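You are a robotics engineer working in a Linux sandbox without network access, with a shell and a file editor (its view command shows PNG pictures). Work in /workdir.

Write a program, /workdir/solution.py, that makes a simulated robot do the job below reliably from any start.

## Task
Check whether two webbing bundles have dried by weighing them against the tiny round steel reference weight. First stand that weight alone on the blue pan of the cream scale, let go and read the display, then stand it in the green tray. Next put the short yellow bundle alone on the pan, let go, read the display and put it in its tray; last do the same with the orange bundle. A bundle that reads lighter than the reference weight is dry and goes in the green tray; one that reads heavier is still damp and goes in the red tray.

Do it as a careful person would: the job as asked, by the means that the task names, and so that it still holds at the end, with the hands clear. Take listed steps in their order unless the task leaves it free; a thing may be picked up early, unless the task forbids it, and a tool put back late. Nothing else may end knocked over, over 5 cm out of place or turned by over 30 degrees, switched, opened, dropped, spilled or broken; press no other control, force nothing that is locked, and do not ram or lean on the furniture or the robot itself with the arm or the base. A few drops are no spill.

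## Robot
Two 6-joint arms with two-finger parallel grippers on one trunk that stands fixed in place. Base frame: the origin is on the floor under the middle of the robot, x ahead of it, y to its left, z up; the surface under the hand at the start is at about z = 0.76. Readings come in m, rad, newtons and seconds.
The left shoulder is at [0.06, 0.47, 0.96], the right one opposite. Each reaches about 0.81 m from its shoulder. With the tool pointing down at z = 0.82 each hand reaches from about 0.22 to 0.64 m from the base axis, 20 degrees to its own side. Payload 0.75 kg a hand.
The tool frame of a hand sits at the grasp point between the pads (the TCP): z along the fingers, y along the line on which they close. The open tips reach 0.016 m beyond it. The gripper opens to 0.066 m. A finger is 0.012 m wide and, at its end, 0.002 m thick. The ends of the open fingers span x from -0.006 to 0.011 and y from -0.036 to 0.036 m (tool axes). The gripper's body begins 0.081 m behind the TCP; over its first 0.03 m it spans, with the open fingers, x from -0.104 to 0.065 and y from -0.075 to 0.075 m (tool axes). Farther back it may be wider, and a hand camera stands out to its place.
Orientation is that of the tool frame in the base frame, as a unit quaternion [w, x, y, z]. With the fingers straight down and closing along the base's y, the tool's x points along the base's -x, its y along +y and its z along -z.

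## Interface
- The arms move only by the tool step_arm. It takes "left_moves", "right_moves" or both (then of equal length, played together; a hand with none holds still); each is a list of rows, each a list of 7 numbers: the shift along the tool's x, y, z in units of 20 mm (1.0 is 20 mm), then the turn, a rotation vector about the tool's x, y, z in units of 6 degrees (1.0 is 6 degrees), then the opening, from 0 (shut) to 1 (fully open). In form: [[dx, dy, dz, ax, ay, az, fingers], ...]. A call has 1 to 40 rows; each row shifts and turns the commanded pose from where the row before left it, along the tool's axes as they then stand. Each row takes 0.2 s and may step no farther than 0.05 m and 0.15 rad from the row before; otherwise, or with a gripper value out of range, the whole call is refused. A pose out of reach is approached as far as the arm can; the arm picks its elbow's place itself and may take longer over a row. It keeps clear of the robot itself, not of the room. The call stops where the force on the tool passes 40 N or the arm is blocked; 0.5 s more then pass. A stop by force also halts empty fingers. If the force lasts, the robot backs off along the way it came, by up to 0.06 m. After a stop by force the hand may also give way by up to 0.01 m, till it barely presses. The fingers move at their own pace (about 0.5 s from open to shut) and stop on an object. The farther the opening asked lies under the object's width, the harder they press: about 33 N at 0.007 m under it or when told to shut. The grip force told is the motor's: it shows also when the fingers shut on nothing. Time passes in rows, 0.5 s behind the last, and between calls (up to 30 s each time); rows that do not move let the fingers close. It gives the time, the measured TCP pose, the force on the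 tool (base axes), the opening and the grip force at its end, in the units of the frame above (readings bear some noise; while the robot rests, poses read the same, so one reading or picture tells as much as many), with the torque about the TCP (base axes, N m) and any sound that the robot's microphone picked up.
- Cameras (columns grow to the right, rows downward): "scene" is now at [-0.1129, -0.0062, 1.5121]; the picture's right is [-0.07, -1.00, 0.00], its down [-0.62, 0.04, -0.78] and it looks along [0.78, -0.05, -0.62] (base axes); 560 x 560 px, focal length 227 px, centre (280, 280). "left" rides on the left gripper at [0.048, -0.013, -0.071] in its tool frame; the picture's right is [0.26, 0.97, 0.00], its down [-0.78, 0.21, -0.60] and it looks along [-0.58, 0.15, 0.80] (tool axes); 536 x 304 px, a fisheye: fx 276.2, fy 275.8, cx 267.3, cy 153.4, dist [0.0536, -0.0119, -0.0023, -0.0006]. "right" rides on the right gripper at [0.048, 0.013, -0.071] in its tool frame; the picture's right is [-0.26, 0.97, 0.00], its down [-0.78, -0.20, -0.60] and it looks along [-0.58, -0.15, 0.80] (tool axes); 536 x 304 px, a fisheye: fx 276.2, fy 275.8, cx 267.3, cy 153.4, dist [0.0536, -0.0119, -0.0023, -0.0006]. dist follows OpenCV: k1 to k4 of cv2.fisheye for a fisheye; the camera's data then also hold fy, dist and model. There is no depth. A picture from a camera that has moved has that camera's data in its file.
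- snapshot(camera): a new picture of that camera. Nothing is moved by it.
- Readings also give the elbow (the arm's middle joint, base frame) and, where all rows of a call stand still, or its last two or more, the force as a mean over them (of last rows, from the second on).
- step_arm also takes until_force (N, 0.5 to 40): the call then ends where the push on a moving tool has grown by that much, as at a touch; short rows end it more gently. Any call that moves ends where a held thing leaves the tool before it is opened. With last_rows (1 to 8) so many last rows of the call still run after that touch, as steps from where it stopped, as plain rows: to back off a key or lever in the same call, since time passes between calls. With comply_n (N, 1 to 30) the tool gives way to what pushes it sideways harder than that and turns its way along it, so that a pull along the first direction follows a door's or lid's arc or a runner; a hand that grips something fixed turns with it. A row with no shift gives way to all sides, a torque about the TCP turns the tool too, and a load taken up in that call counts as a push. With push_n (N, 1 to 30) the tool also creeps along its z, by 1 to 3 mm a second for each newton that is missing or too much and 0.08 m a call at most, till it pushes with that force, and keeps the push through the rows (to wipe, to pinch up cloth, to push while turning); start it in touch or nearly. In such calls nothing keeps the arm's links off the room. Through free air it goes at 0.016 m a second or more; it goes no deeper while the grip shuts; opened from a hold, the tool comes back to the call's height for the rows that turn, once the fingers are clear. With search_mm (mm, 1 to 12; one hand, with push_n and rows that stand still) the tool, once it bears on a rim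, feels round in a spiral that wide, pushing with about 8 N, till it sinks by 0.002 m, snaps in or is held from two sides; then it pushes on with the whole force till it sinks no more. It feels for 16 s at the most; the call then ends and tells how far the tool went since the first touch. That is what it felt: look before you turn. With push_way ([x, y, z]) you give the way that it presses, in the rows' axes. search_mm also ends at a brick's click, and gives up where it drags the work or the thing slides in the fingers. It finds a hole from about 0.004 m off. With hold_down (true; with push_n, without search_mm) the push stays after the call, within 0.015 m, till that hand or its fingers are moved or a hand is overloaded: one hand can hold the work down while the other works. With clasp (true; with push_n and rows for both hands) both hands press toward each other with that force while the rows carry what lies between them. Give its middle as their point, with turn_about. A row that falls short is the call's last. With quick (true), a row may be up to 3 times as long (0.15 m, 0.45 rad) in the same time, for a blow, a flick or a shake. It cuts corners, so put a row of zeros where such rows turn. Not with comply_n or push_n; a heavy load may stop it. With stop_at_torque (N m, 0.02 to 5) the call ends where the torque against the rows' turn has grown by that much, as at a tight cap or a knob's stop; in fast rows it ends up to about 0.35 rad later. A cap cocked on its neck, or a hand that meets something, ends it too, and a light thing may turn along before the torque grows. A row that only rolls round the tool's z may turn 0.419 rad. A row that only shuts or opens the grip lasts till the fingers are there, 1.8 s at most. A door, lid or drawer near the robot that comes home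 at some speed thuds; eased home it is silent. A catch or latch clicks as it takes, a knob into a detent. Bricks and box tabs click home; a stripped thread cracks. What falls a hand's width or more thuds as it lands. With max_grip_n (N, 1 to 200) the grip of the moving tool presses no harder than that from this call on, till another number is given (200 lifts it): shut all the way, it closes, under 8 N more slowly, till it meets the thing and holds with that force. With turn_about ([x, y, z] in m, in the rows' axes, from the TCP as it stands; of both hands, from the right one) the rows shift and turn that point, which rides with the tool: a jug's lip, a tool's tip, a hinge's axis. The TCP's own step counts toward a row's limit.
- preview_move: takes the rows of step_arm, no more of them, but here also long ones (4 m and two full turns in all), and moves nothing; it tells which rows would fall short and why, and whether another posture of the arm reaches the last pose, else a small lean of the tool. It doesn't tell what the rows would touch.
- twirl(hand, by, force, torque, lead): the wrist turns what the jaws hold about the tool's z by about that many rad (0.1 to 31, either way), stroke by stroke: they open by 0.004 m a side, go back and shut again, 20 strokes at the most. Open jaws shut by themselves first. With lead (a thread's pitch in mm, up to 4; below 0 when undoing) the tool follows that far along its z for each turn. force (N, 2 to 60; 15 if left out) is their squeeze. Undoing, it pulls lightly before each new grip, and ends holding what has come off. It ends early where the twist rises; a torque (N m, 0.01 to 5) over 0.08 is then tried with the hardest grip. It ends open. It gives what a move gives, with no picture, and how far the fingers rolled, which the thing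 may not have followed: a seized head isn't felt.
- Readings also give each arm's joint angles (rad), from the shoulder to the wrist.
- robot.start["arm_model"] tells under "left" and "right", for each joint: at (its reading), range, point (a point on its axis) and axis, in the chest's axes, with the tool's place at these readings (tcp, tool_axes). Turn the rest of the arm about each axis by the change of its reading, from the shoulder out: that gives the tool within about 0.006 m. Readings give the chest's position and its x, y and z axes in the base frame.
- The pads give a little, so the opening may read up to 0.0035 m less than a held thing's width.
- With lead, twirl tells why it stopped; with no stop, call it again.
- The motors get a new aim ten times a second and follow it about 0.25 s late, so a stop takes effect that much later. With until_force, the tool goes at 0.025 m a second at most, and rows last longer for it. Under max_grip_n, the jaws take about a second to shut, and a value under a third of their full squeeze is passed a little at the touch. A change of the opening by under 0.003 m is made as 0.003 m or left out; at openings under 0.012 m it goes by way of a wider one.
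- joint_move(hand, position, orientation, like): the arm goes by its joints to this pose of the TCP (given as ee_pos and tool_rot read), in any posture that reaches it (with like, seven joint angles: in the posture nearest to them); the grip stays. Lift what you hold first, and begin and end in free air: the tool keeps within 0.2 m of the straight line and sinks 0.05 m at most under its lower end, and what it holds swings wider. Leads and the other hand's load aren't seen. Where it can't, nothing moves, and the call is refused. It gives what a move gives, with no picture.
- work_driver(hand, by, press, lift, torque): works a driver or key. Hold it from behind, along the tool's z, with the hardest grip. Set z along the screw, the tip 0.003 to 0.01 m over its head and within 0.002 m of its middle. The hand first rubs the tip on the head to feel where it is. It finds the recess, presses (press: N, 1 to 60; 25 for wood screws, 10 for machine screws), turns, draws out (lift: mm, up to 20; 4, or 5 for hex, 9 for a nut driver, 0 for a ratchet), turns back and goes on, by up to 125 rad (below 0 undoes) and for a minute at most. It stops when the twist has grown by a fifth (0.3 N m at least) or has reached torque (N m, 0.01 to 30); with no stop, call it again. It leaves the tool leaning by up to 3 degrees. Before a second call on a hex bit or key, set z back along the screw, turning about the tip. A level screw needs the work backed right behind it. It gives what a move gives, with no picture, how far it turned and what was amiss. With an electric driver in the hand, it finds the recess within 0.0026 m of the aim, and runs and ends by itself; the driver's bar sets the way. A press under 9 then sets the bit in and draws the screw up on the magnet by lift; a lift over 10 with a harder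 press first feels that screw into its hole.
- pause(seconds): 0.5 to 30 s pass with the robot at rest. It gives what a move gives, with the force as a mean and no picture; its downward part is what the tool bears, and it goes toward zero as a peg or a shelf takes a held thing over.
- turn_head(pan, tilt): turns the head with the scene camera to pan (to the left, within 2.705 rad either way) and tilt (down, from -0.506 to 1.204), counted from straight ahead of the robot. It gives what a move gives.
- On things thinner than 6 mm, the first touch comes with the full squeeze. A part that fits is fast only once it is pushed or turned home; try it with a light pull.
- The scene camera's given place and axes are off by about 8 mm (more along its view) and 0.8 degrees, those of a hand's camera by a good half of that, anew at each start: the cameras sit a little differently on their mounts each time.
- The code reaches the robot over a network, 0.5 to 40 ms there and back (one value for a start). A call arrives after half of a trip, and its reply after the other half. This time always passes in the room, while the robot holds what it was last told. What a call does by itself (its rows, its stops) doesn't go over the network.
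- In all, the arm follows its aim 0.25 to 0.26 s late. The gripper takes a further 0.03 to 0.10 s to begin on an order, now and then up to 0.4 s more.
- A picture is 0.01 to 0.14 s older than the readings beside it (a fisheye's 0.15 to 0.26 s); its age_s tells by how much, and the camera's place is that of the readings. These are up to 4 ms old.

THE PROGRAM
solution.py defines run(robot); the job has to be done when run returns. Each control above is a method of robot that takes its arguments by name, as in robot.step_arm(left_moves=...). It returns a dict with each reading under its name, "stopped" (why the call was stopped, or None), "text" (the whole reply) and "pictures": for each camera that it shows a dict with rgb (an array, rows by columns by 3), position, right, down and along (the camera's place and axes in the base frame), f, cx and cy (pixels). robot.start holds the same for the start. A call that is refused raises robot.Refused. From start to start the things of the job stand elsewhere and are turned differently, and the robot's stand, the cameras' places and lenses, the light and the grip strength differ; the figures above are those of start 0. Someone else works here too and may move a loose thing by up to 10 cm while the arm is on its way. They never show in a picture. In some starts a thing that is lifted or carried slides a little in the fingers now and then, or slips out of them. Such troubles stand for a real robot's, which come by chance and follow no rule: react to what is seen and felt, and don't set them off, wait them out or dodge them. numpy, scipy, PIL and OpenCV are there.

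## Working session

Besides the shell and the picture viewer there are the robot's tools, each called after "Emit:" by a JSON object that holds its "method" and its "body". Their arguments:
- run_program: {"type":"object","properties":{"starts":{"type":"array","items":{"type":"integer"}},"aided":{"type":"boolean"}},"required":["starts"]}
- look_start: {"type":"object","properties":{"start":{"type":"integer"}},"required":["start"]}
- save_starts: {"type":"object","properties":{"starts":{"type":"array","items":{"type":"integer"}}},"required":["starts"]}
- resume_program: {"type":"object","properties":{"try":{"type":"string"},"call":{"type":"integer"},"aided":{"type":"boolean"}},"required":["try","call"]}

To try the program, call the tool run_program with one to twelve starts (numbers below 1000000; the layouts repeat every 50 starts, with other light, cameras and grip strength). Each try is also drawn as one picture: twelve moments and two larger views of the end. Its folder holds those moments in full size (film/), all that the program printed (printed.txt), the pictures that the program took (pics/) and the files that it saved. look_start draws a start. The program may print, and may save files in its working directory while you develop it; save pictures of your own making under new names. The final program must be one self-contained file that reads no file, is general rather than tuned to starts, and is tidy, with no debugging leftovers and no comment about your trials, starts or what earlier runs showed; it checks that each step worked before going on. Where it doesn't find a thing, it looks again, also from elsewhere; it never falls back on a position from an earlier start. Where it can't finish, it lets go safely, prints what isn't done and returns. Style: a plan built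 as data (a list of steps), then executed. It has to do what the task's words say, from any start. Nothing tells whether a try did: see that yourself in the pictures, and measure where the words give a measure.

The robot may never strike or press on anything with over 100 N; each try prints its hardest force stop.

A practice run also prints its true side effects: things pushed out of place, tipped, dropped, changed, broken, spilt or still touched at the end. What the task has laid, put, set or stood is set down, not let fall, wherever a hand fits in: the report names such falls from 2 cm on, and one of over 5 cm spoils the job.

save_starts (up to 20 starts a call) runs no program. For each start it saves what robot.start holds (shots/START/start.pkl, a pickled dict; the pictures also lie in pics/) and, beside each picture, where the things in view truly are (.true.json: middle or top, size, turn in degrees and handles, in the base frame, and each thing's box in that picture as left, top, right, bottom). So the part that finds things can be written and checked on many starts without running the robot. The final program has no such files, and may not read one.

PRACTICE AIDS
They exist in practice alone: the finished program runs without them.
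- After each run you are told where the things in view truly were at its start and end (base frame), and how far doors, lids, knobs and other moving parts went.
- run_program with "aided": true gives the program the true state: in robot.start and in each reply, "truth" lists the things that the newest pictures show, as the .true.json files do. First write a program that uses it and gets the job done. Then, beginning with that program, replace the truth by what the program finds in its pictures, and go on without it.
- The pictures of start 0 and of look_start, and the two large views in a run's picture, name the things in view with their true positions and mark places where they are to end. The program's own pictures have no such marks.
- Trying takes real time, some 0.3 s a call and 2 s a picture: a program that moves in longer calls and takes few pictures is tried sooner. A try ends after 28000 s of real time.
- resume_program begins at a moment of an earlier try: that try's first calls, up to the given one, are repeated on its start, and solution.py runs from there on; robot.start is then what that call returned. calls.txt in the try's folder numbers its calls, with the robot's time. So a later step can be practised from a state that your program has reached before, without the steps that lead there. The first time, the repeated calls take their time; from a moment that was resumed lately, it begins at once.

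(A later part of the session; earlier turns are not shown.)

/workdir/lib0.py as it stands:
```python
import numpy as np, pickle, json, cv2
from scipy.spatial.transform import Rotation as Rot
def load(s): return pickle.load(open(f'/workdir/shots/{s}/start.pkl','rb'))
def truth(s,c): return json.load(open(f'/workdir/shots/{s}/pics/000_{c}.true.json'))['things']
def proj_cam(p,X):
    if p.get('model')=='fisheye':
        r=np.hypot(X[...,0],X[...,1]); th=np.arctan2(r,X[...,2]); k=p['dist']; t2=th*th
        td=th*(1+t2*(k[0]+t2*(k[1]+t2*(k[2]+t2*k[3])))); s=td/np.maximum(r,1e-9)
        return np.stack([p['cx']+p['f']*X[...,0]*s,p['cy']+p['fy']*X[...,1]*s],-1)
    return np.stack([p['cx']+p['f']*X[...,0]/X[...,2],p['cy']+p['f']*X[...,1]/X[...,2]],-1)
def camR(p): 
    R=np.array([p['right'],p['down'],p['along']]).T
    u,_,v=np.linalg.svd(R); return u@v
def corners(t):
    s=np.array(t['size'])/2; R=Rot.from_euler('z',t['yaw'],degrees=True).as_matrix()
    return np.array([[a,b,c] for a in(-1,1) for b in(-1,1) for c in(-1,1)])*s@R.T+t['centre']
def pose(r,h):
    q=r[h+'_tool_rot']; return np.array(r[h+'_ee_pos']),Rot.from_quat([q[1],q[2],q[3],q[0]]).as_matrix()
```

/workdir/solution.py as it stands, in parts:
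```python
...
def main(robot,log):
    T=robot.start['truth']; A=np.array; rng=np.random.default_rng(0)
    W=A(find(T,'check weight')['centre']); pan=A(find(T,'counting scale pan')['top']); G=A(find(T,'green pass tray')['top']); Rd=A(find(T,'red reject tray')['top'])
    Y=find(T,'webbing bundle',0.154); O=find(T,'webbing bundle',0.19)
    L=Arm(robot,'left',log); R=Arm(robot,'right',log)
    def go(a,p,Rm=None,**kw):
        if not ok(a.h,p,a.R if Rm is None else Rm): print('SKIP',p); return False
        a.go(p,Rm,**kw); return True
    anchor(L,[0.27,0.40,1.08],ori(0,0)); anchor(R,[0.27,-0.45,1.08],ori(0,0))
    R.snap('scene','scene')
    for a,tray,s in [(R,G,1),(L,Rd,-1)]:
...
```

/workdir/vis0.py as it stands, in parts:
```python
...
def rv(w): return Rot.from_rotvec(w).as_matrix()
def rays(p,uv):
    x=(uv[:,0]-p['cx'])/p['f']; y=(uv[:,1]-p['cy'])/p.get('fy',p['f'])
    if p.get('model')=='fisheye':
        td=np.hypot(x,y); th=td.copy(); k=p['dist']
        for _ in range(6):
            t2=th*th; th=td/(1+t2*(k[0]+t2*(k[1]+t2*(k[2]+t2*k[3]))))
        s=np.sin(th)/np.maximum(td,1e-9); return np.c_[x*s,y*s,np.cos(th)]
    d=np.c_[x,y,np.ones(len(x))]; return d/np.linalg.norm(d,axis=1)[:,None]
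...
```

View /workdir/v/m.png

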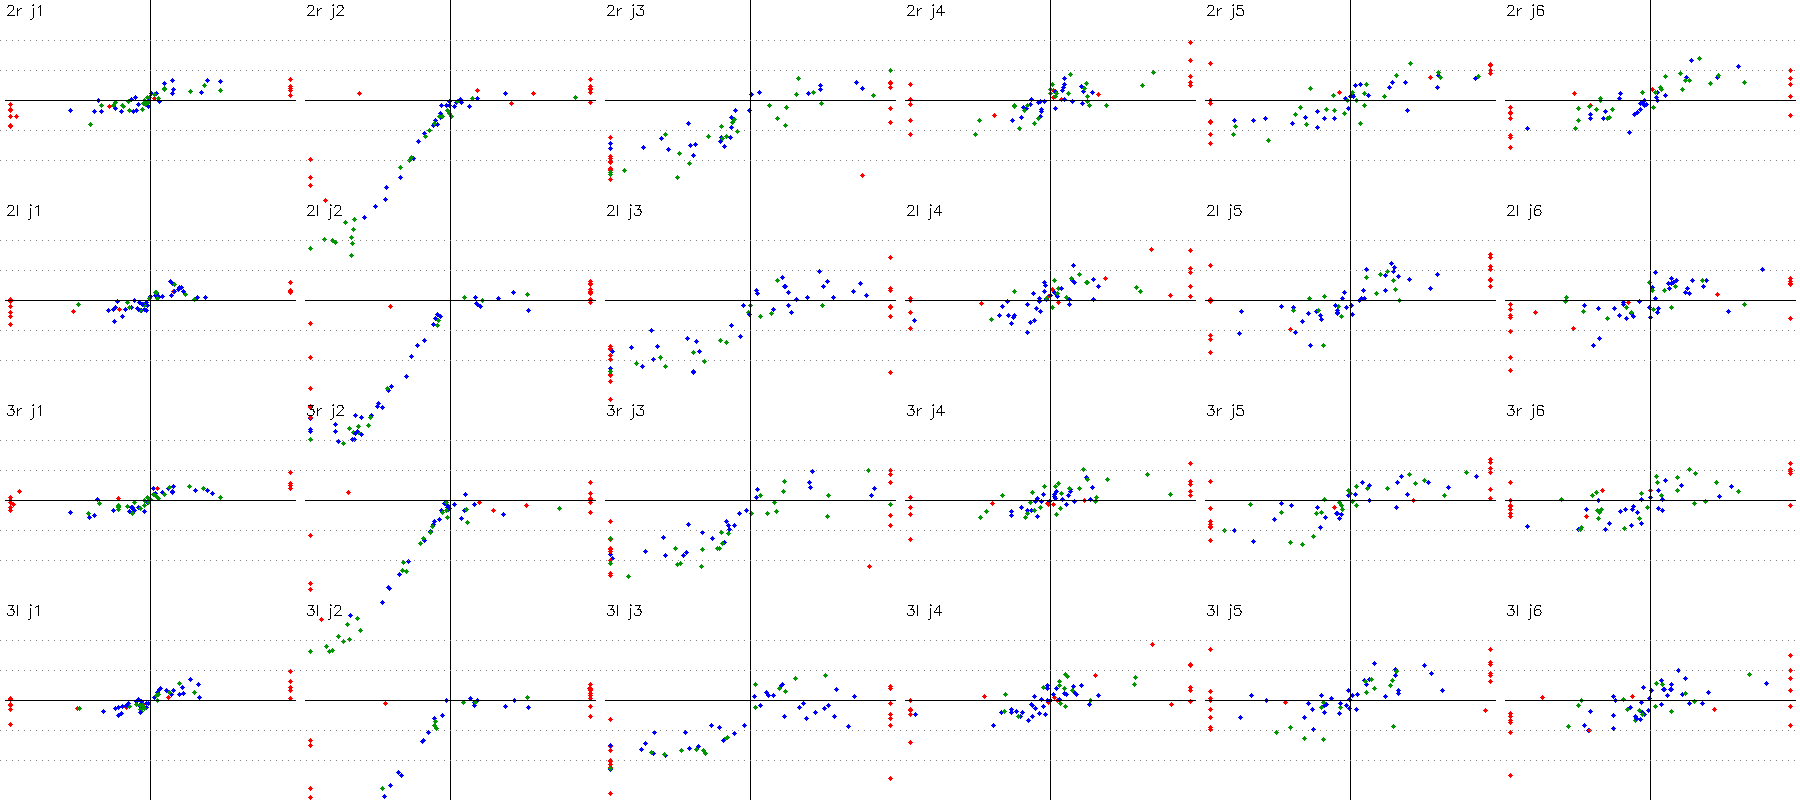

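```bash
cd /workdir; python3 - <<'E'
from lib0 import *
out=[]
for s,c in [(0,'right'),(1,'right'),(5,'right'),(0,'left'),(12,'left'),(33,'left')]:
    im=load(s)['pictures'][c]['rgb'][55:215,110:430]
    out.append(cv2.resize(np.clip(255*(im/255.)**0.6,0,255).astype(np.uint8),None,fx=2.5,fy=2.5,interpolation=cv2.INTER_CUBIC))
cv2.imwrite('v/m.png',np.hstack([np.vstack(out[:3]),np.vstack(out[3:])])[...,::-1])
E
```

```text
(no output)
```

View /workdir/v/m.png

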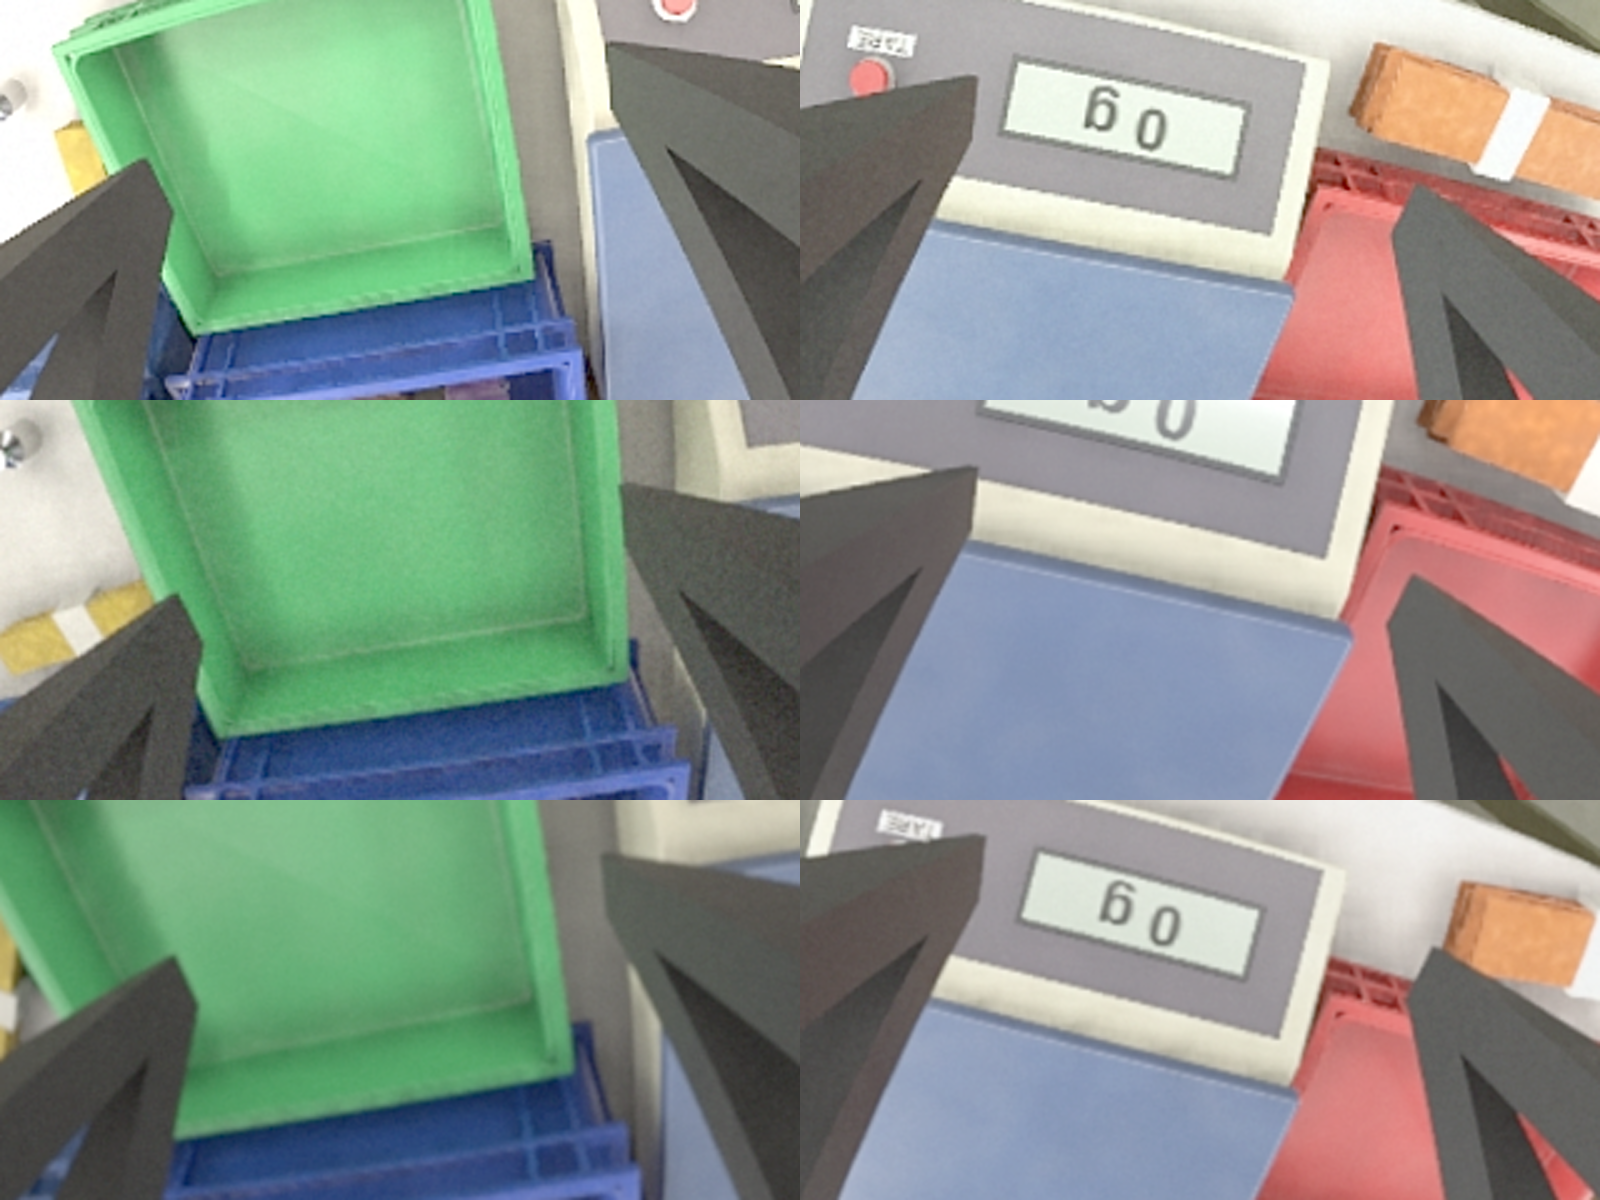

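```bash
cd /workdir; cat > fing.py <<'E'
from lib0 import *
from vis0 import rays,rv
from scipy.optimize import least_squares
from scipy.ndimage import map_coordinates
np.set_printoptions(suppress=True,precision=2,linewidth=200)
M={}
for h in ['left','right']:
    Ps=[];Rs=[]
    for s in [2,3]:
        for e in pickle.load(open(f'/workdir/runs/007_start{s}/log.pkl','rb'))['log']:
            if e['kind']=='snap' and e['cam']==h and e['h']==h and e['tag'] in('tray','pan'):
                P,R=pose(e['r'],h); Ps.append(R.T@(e['pic']['position']-P)); Rs.append(R.T@camR(e['pic']))
    M[h]=(np.mean(Ps,0),Rot.from_matrix(Rs).mean().as_matrix()); print(h,M[h][0]*1000,np.std(Ps,0)*1000)
V=np.array([[0.018,0.047,-0.02],[0.007,0.033,0.016],[-0.002,0.033,0.016],[-0.018,0.033,-0.02]])
def cam(h,x): return M[h][0]+x[:3],rv(x[3:])@M[h][1]
def samples(V):
    P=[];T=[]
    for sg in (1,-1):
        W=V*[1,sg,1]
        for i,n in enumerate((14,6,14)):
            for t in np.linspace(0.15 if i==1 else 0.06,0.85 if i==1 else 0.94,n): P.append(W[i]+t*(W[i+1]-W[i])); T.append((W[i+1]-W[i])*sg)
    return np.array(P),np.array(T)
def pn(p,h,x,V):
    c,R=cam(h,x); P,T=samples(V); a=proj_cam(p,(P-c)@R); t=proj_cam(p,(P+0.01*T-c)@R)-a; t/=np.linalg.norm(t,axis=1)[:,None]
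    return a,np.c_[-t[:,1],t[:,0]]
def find(p,h,V,x):
    g=cv2.GaussianBlur(p['rgb'].max(2).astype(np.float32),(0,0),0.8)
    S=lambda uv: map_coordinates(g,[uv[...,1],uv[...,0]],order=1,mode='nearest')
    a,n=pn(p,h,x,V)
    sh=np.mgrid[-24:25,-24:25].reshape(2,-1).T
    half=len(a)//2
    for k in (slice(0,half),slice(half,None)):
        o=S(a[k]+sh[:,None]+2.5*n[k]); i=S(a[k]+sh[:,None]-2.5*n[k]); a[k]+=sh[np.argmax(np.clip((o-i)/(i+20),-0.3,0.7).sum(1))]
    for w in (7,4,2.5):
        t=np.arange(-w,w+.01,0.25); Q=a[:,None]+t[:,None]*n[:,None]; G=S(Q+n[:,None])-S(Q-n[:,None]); j=G.argmax(1); e=Q[np.arange(len(a)),j]; ok=G.max(1)>8
        def res(x):
            a,n=pn(p,h,x,V); return np.r_[((a-e)*n).sum(1)[ok],x[:3]/0.004,x[3:]/0.007]
        r=least_squares(res,x,loss='cauchy',f_scale=1,x_scale=0.01); x=r.x; a,n=pn(p,h,x,V)
    return x,e,ok&(np.abs(((a-e)*n).sum(1))<2.5),np.sqrt(np.mean(np.minimum(r.fun[:-6]**2,4)))
pics=[(h,load(s)['pictures'][h]) for s in range(50) for h in ['left','right']]
for it in range(4):
    F=[find(p,h,V,np.zeros(6)) for h,p in pics]
    X=np.array([f[0] for f in F]); print(it,'rms',np.median([f[3] for f in F]),np.max([f[3] for f in F]),'mean',X[::2].mean(0)*1000,X[1::2].mean(0)*1000,'sd',X.std(0)*1000)
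    free=np.ones((4,3),bool); free[0,2]=free[3,2]=False
    # reduced Gauss-Newton on the vertices, mounts marginalised
    for _ in range(3):
        H=0;b=0
        for (h,p),f,x in zip(pics,F,X):
            def res(z):
                W=V.copy(); W[free]+=z[6:]; xx=x+z[:6]; a,n=pn(p,h,xx,W); return np.r_[((a-f[1])*n).sum(1)[f[2]],xx[:3]/0.003,xx[3:]/0.005]
            z=np.zeros(16); r0=res(z); Jm=np.array([(res(z+1e-6*np.eye(16)[i])-r0)/1e-6 for i in range(16)]).T
            A=Jm.T@Jm; g=Jm.T@r0; K=A[6:,:6]@np.linalg.inv(A[:6,:6]); H=H+A[6:,6:]-K@A[:6,6:]; b=b+g[6:]-K@g[:6]
        V[free]-=np.linalg.solve(H+1e3*np.eye(10),b)
    print(V*1000)
E
python3 fing.py
```

```text
left [ 48.46 -12.95 -69.45] [0.73 0.36 0.28]
right [ 47.88  12.65 -71.43] [0.35 0.34 0.24]
0 rms 0.8589929929171973 1.0900218529137882 mean [  4.27   0.45   1.83   2.32 -79.99  -4.09] [  6.53   0.31   1.54  -6.04 -79.56   4.89] sd [ 4.03  3.36  5.42 18.16  9.19 16.02]
[[ 19.78  36.86 -20.  ]
 [ 15.49  26.69   1.85]
 [  8.27  26.97   2.59]
 [ -7.44  28.37 -20.  ]]
1 rms 0.9147976669071043 1.2300620288514634 mean [-1.06  2.3   0.21 -1.94 -0.2  -1.22] [ 0.41 -1.86  1.19 -0.66 -1.2   4.91] sd [ 3.26  3.41  4.48 13.01  3.65  8.3 ]
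[[ 22.5   28.09 -20.  ]
 [ 20.16  23.05  -8.51]
 [ 14.29  22.82  -9.18]
 [  6.11  24.15 -20.  ]]
2 rms 0.9438760724453932 1.1734031197669412 mean [-1.37  3.79 -0.86  0.91  9.43 -3.93] [ 0.47 -3.57  0.64 -1.86  2.01  2.76] sd [ 3.22  4.06  4.52  4.25 20.61 10.65]
[[ 22.35  28.98 -20.  ]
 [ 19.42  23.68  -6.66]
 [ 12.96  23.22  -7.89]
 [  5.94  25.13 -20.  ]]
3 rms 0.6319632154934114 1.2043261837579238 mean [-0.93  3.32 -0.48 -1.43  2.15 -5.34] [ 0.51 -3.2   1.01  0.5   0.9   3.66] sd [ 2.88  3.73  4.55  3.15  3.22 10.08]
[[ 21.98  30.12 -20.  ]
 [ 19.35  23.78  -6.53]
 [ 12.24  23.52  -7.16]
 [  7.54  24.78 -20.  ]]
```

```bash
cd /workdir; python3 - <<'E'
import re
s=open('fing.py').read()
s=s.replace("V=np.array([[0.018,0.047,-0.02],[0.007,0.033,0.016],[-0.002,0.033,0.016],[-0.018,0.033,-0.02]])","""p0=load(1)['pictures']['right']
def bp(uv,y):
    d=M['right'][1]@rays(p0,np.array([uv],float))[0]; return M['right'][0]+d*(y-M['right'][0][1])/d[1]
print([bp(uv,y)*1000 for uv,y in [((359,89),.033),((360,110),.033),((412,215),.033),((181,133),-.033),((190,152),-.033),((183,215),-.033)]])
V=np.array([[0.016,0.046,-0.01],bp((359,89),.033),bp((360,110),.033),bp((400,190),.033)])
""")
s=s.replace("free[0,2]=free[3,2]=False","free[0,2]=free[3,2]=free[1,1]=free[2,1]=free[3,1]=False").replace("np.zeros(16)","np.zeros(13)").replace("np.eye(16)[i])-r0)/1e-6 for i in range(16)","np.eye(13)[i])-r0)/1e-6 for i in range(13)").replace("np.eye(10)","np.eye(7)")
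open('fing.py','w').write(s)
E
cat >> fing.py <<'E'
ims=[]
for i in np.argsort([-f[3] for f in F])[[0,1,2,50,51,52]]:
    h,p=pics[i]; a,n=pn(p,h,F[i][0],V); im=cv2.resize(np.clip(255*(p['rgb']/255.)**0.6,0,255).astype(np.uint8),None,fx=2,fy=2)
    for u,v in a: cv2.circle(im,(int(2*u+1),int(2*v+1)),1,(255,0,0),-1)
    ims.append(im[100:440,180:900])
cv2.imwrite('v/m.png',np.hstack([np.vstack(ims[:3]),np.vstack(ims[3:])])[...,::-1])
E
python3 fing.py
```

```text
left [ 48.46 -12.95 -69.45] [0.73 0.36 0.28]
right [ 47.88  12.65 -71.43] [0.35 0.34 0.24]
[array([ 6.23, 33.  , 11.46]), array([-2.73, 33.  , 12.94]), array([ -4.84,  33.  , -33.72]), array([  3.64, -33.  ,  14.64]), array([ -5.22, -33.  ,  14.11]), array([-12.71, -33.  , -12.02])]
0 rms 1.0528706432430552 1.232687886772352 mean [  13.47    1.38    4.94    9.1  -203.98    2.39] [  15.36   -2.03    6.52  -14.73 -205.05   -7.58] sd [ 6.32  3.64  4.92 21.95 59.58 16.85]
[[ 15.38  41.65 -10.  ]
 [  6.91  33.    19.43]
 [ -2.55  33.    20.42]
 [-10.47  33.   -25.31]]
1 rms 0.5919208921902954 1.0988792481355572 mean [ -0.11   2.92   2.21  21.9  -22.12   7.16] [  1.84  -2.81   3.29 -25.76 -25.58  -8.42] sd [ 3.43  3.57  4.76 25.93 10.92 11.45]
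[[ 15.75  39.45 -10.  ]
 [  8.34  33.    17.83]
 [ -2.    33.    17.96]
 [ -9.36  33.   -25.31]]
2 rms 0.3787011053869934 1.0206278709151353 mean [-0.78  3.08 -0.77 24.05  0.67  6.81] [  0.83  -3.12   0.24 -28.1    1.14  -9.02] sd [ 3.33  3.64  4.75 27.36  7.89 10.62]
[[ 15.93  39.01 -10.  ]
 [  8.37  33.    17.81]
 [ -2.01  33.    17.89]
 [ -9.24  33.   -25.31]]
3 rms 0.3774749449894279 1.0254929879631058 mean [-0.69  3.05 -0.77 24.11 -0.01  6.32] [  0.93  -3.08   0.16 -27.74   0.62  -8.6 ] sd [ 3.29  3.61  4.72 27.26  8.44 10.24]
[[ 16.01  38.81 -10.  ]
 [  8.35  33.    17.85]
 [ -2.01  33.    17.94]
 [ -9.25  33.   -25.31]]
```

View /workdir/v/m.png

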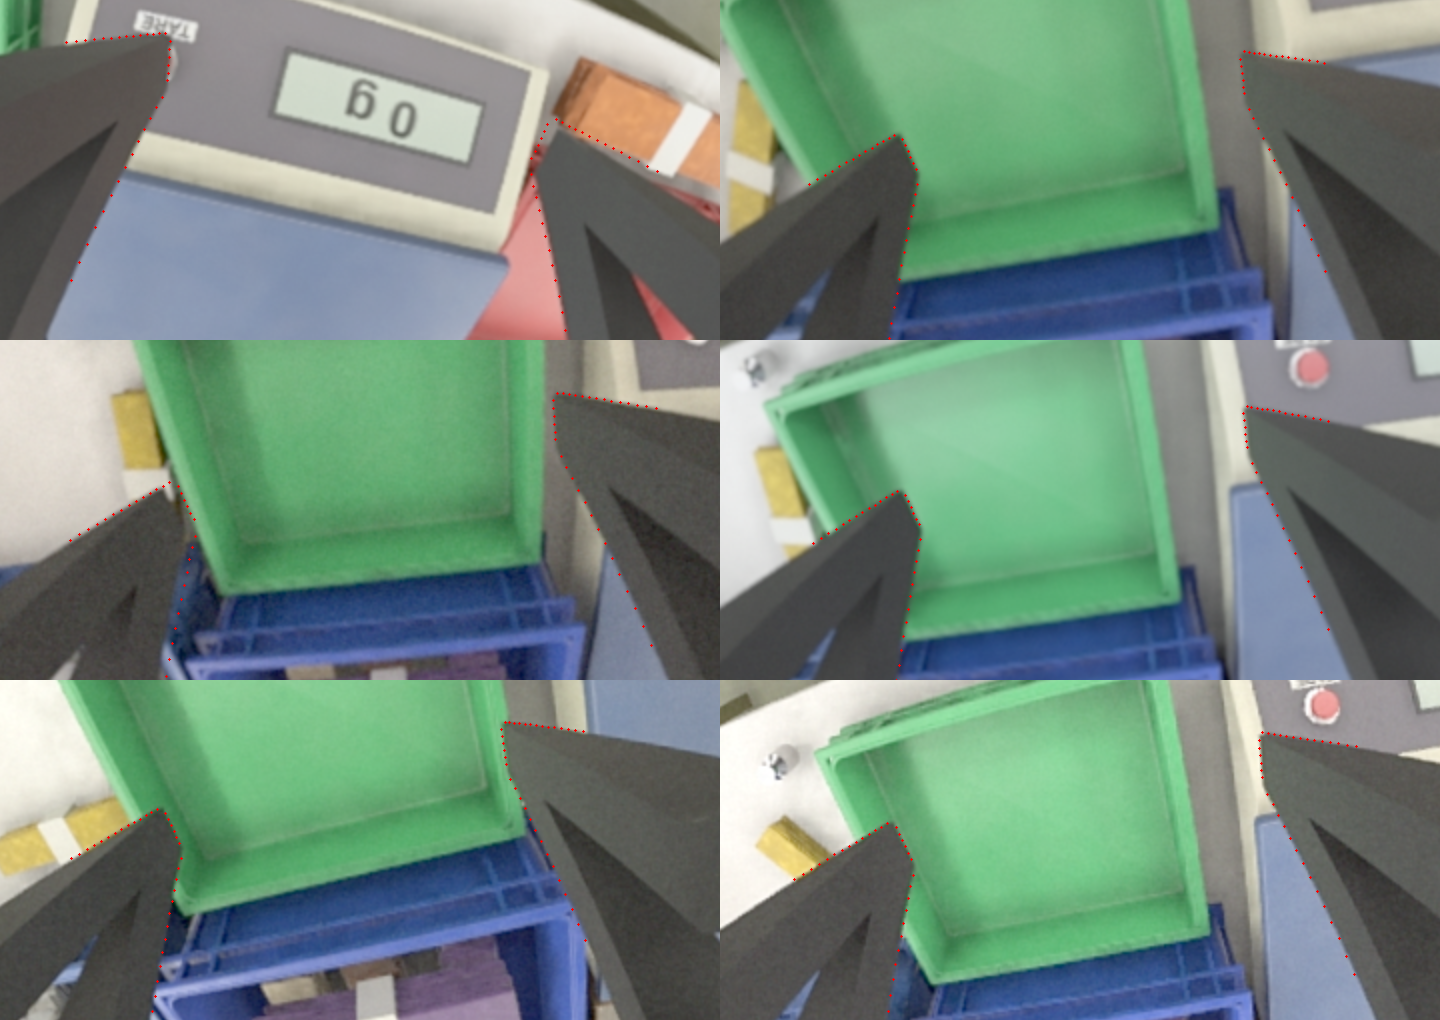

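```bash
cd /workdir; python3 - <<'E'
s=open('fing.py').read()
s=s.replace("V=np.array([[0.016,0.046,-0.01],bp((359,89),.033),bp((360,110),.033),bp((400,190),.033)])","V=np.array([[16,40,-10],[8.3,33,17],[-2,33,17],[-11,36,-25]])/1000")
s=s.replace("free[2,1]=free[3,1]=False","free[2,1]=False").replace("np.zeros(13)","np.zeros(14)").replace("np.eye(13)[i])-r0)/1e-6 for i in range(13)","np.eye(14)[i])-r0)/1e-6 for i in range(14)").replace("np.eye(7)","np.eye(8)")
open('fing.py','w').write(s)
E
python3 fing.py | tail -11
```

```text
 [-16.13  36.63 -25.  ]]
2 rms 0.3777946915203349 0.8334469938446232 mean [-0.87  0.16 -0.36 -1.15  0.03 -2.3 ] [ 0.89 -0.16  0.55 -2.61 -0.8   0.26] sd [3.9  2.43 4.67 4.47 2.67 6.19]
[[ 13.72  45.92 -10.  ]
 [  8.41  33.    17.71]
 [ -2.03  33.    17.51]
 [-16.15  36.63 -25.  ]]
3 rms 0.3830383827445891 0.7869165112320751 mean [-0.92  0.14 -0.39 -1.2   0.6  -2.51] [ 0.86 -0.16  0.52 -2.63 -0.32  0.3 ] sd [3.9  2.44 4.67 4.32 2.62 6.26]
[[ 13.74  45.85 -10.  ]
 [  8.42  33.    17.68]
 [ -2.02  33.    17.51]
 [-16.19  36.64 -25.  ]]
```

```bash
cd /workdir; python3 - <<'E'
from lib0 import *
import sys; from dev import find
L=[]
for r in ['006_start1','007_start3','007_start2']:
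    L+= [e for e in pickle.load(open(f'runs/{r}/log.pkl','rb'))['log'] if e['kind']=='snap' and e['cam']!='scene' and e['tag'] in('w0','w1','w2','w3','w7','w8','w10','w11')]
out=[]
for e in L:
    t=find(e['truth'],'check weight')
    if not t: continue
    p=e['pic']; X=(np.array(t['centre'])-p['position'])@camR(p); u,v=proj_cam(p,X); s=int(276*0.04/np.linalg.norm(X))
    if not(0<u<536 and 0<v<304): continue
    im=cv2.getRectSubPix(p['rgb'],(2*s,2*s),(u,v)); im=cv2.resize(im,(260,260),interpolation=cv2.INTER_CUBIC); cv2.putText(im,e['tag'],(2,14),0,0.5,(255,0,0)); out.append(im)
out=out[:14]
for s in range(0,50,4):
    p=load(s)['pictures']['scene']; t=find(truth(s,'scene'),'check weight')
    if not t: continue
    l,tp,r,b=t['box']; im=cv2.getRectSubPix(p['rgb'],(32,32),((l+r)/2,(tp+b)/2)); out.append(cv2.resize(im,(260,260),interpolation=cv2.INTER_NEAREST))
out=out[:21]
cv2.imwrite('v/m.png',np.vstack([np.hstack(out[i:i+7]) for i in range(0,21,7)])[...,::-1])
E
```

```text
(no output)
```

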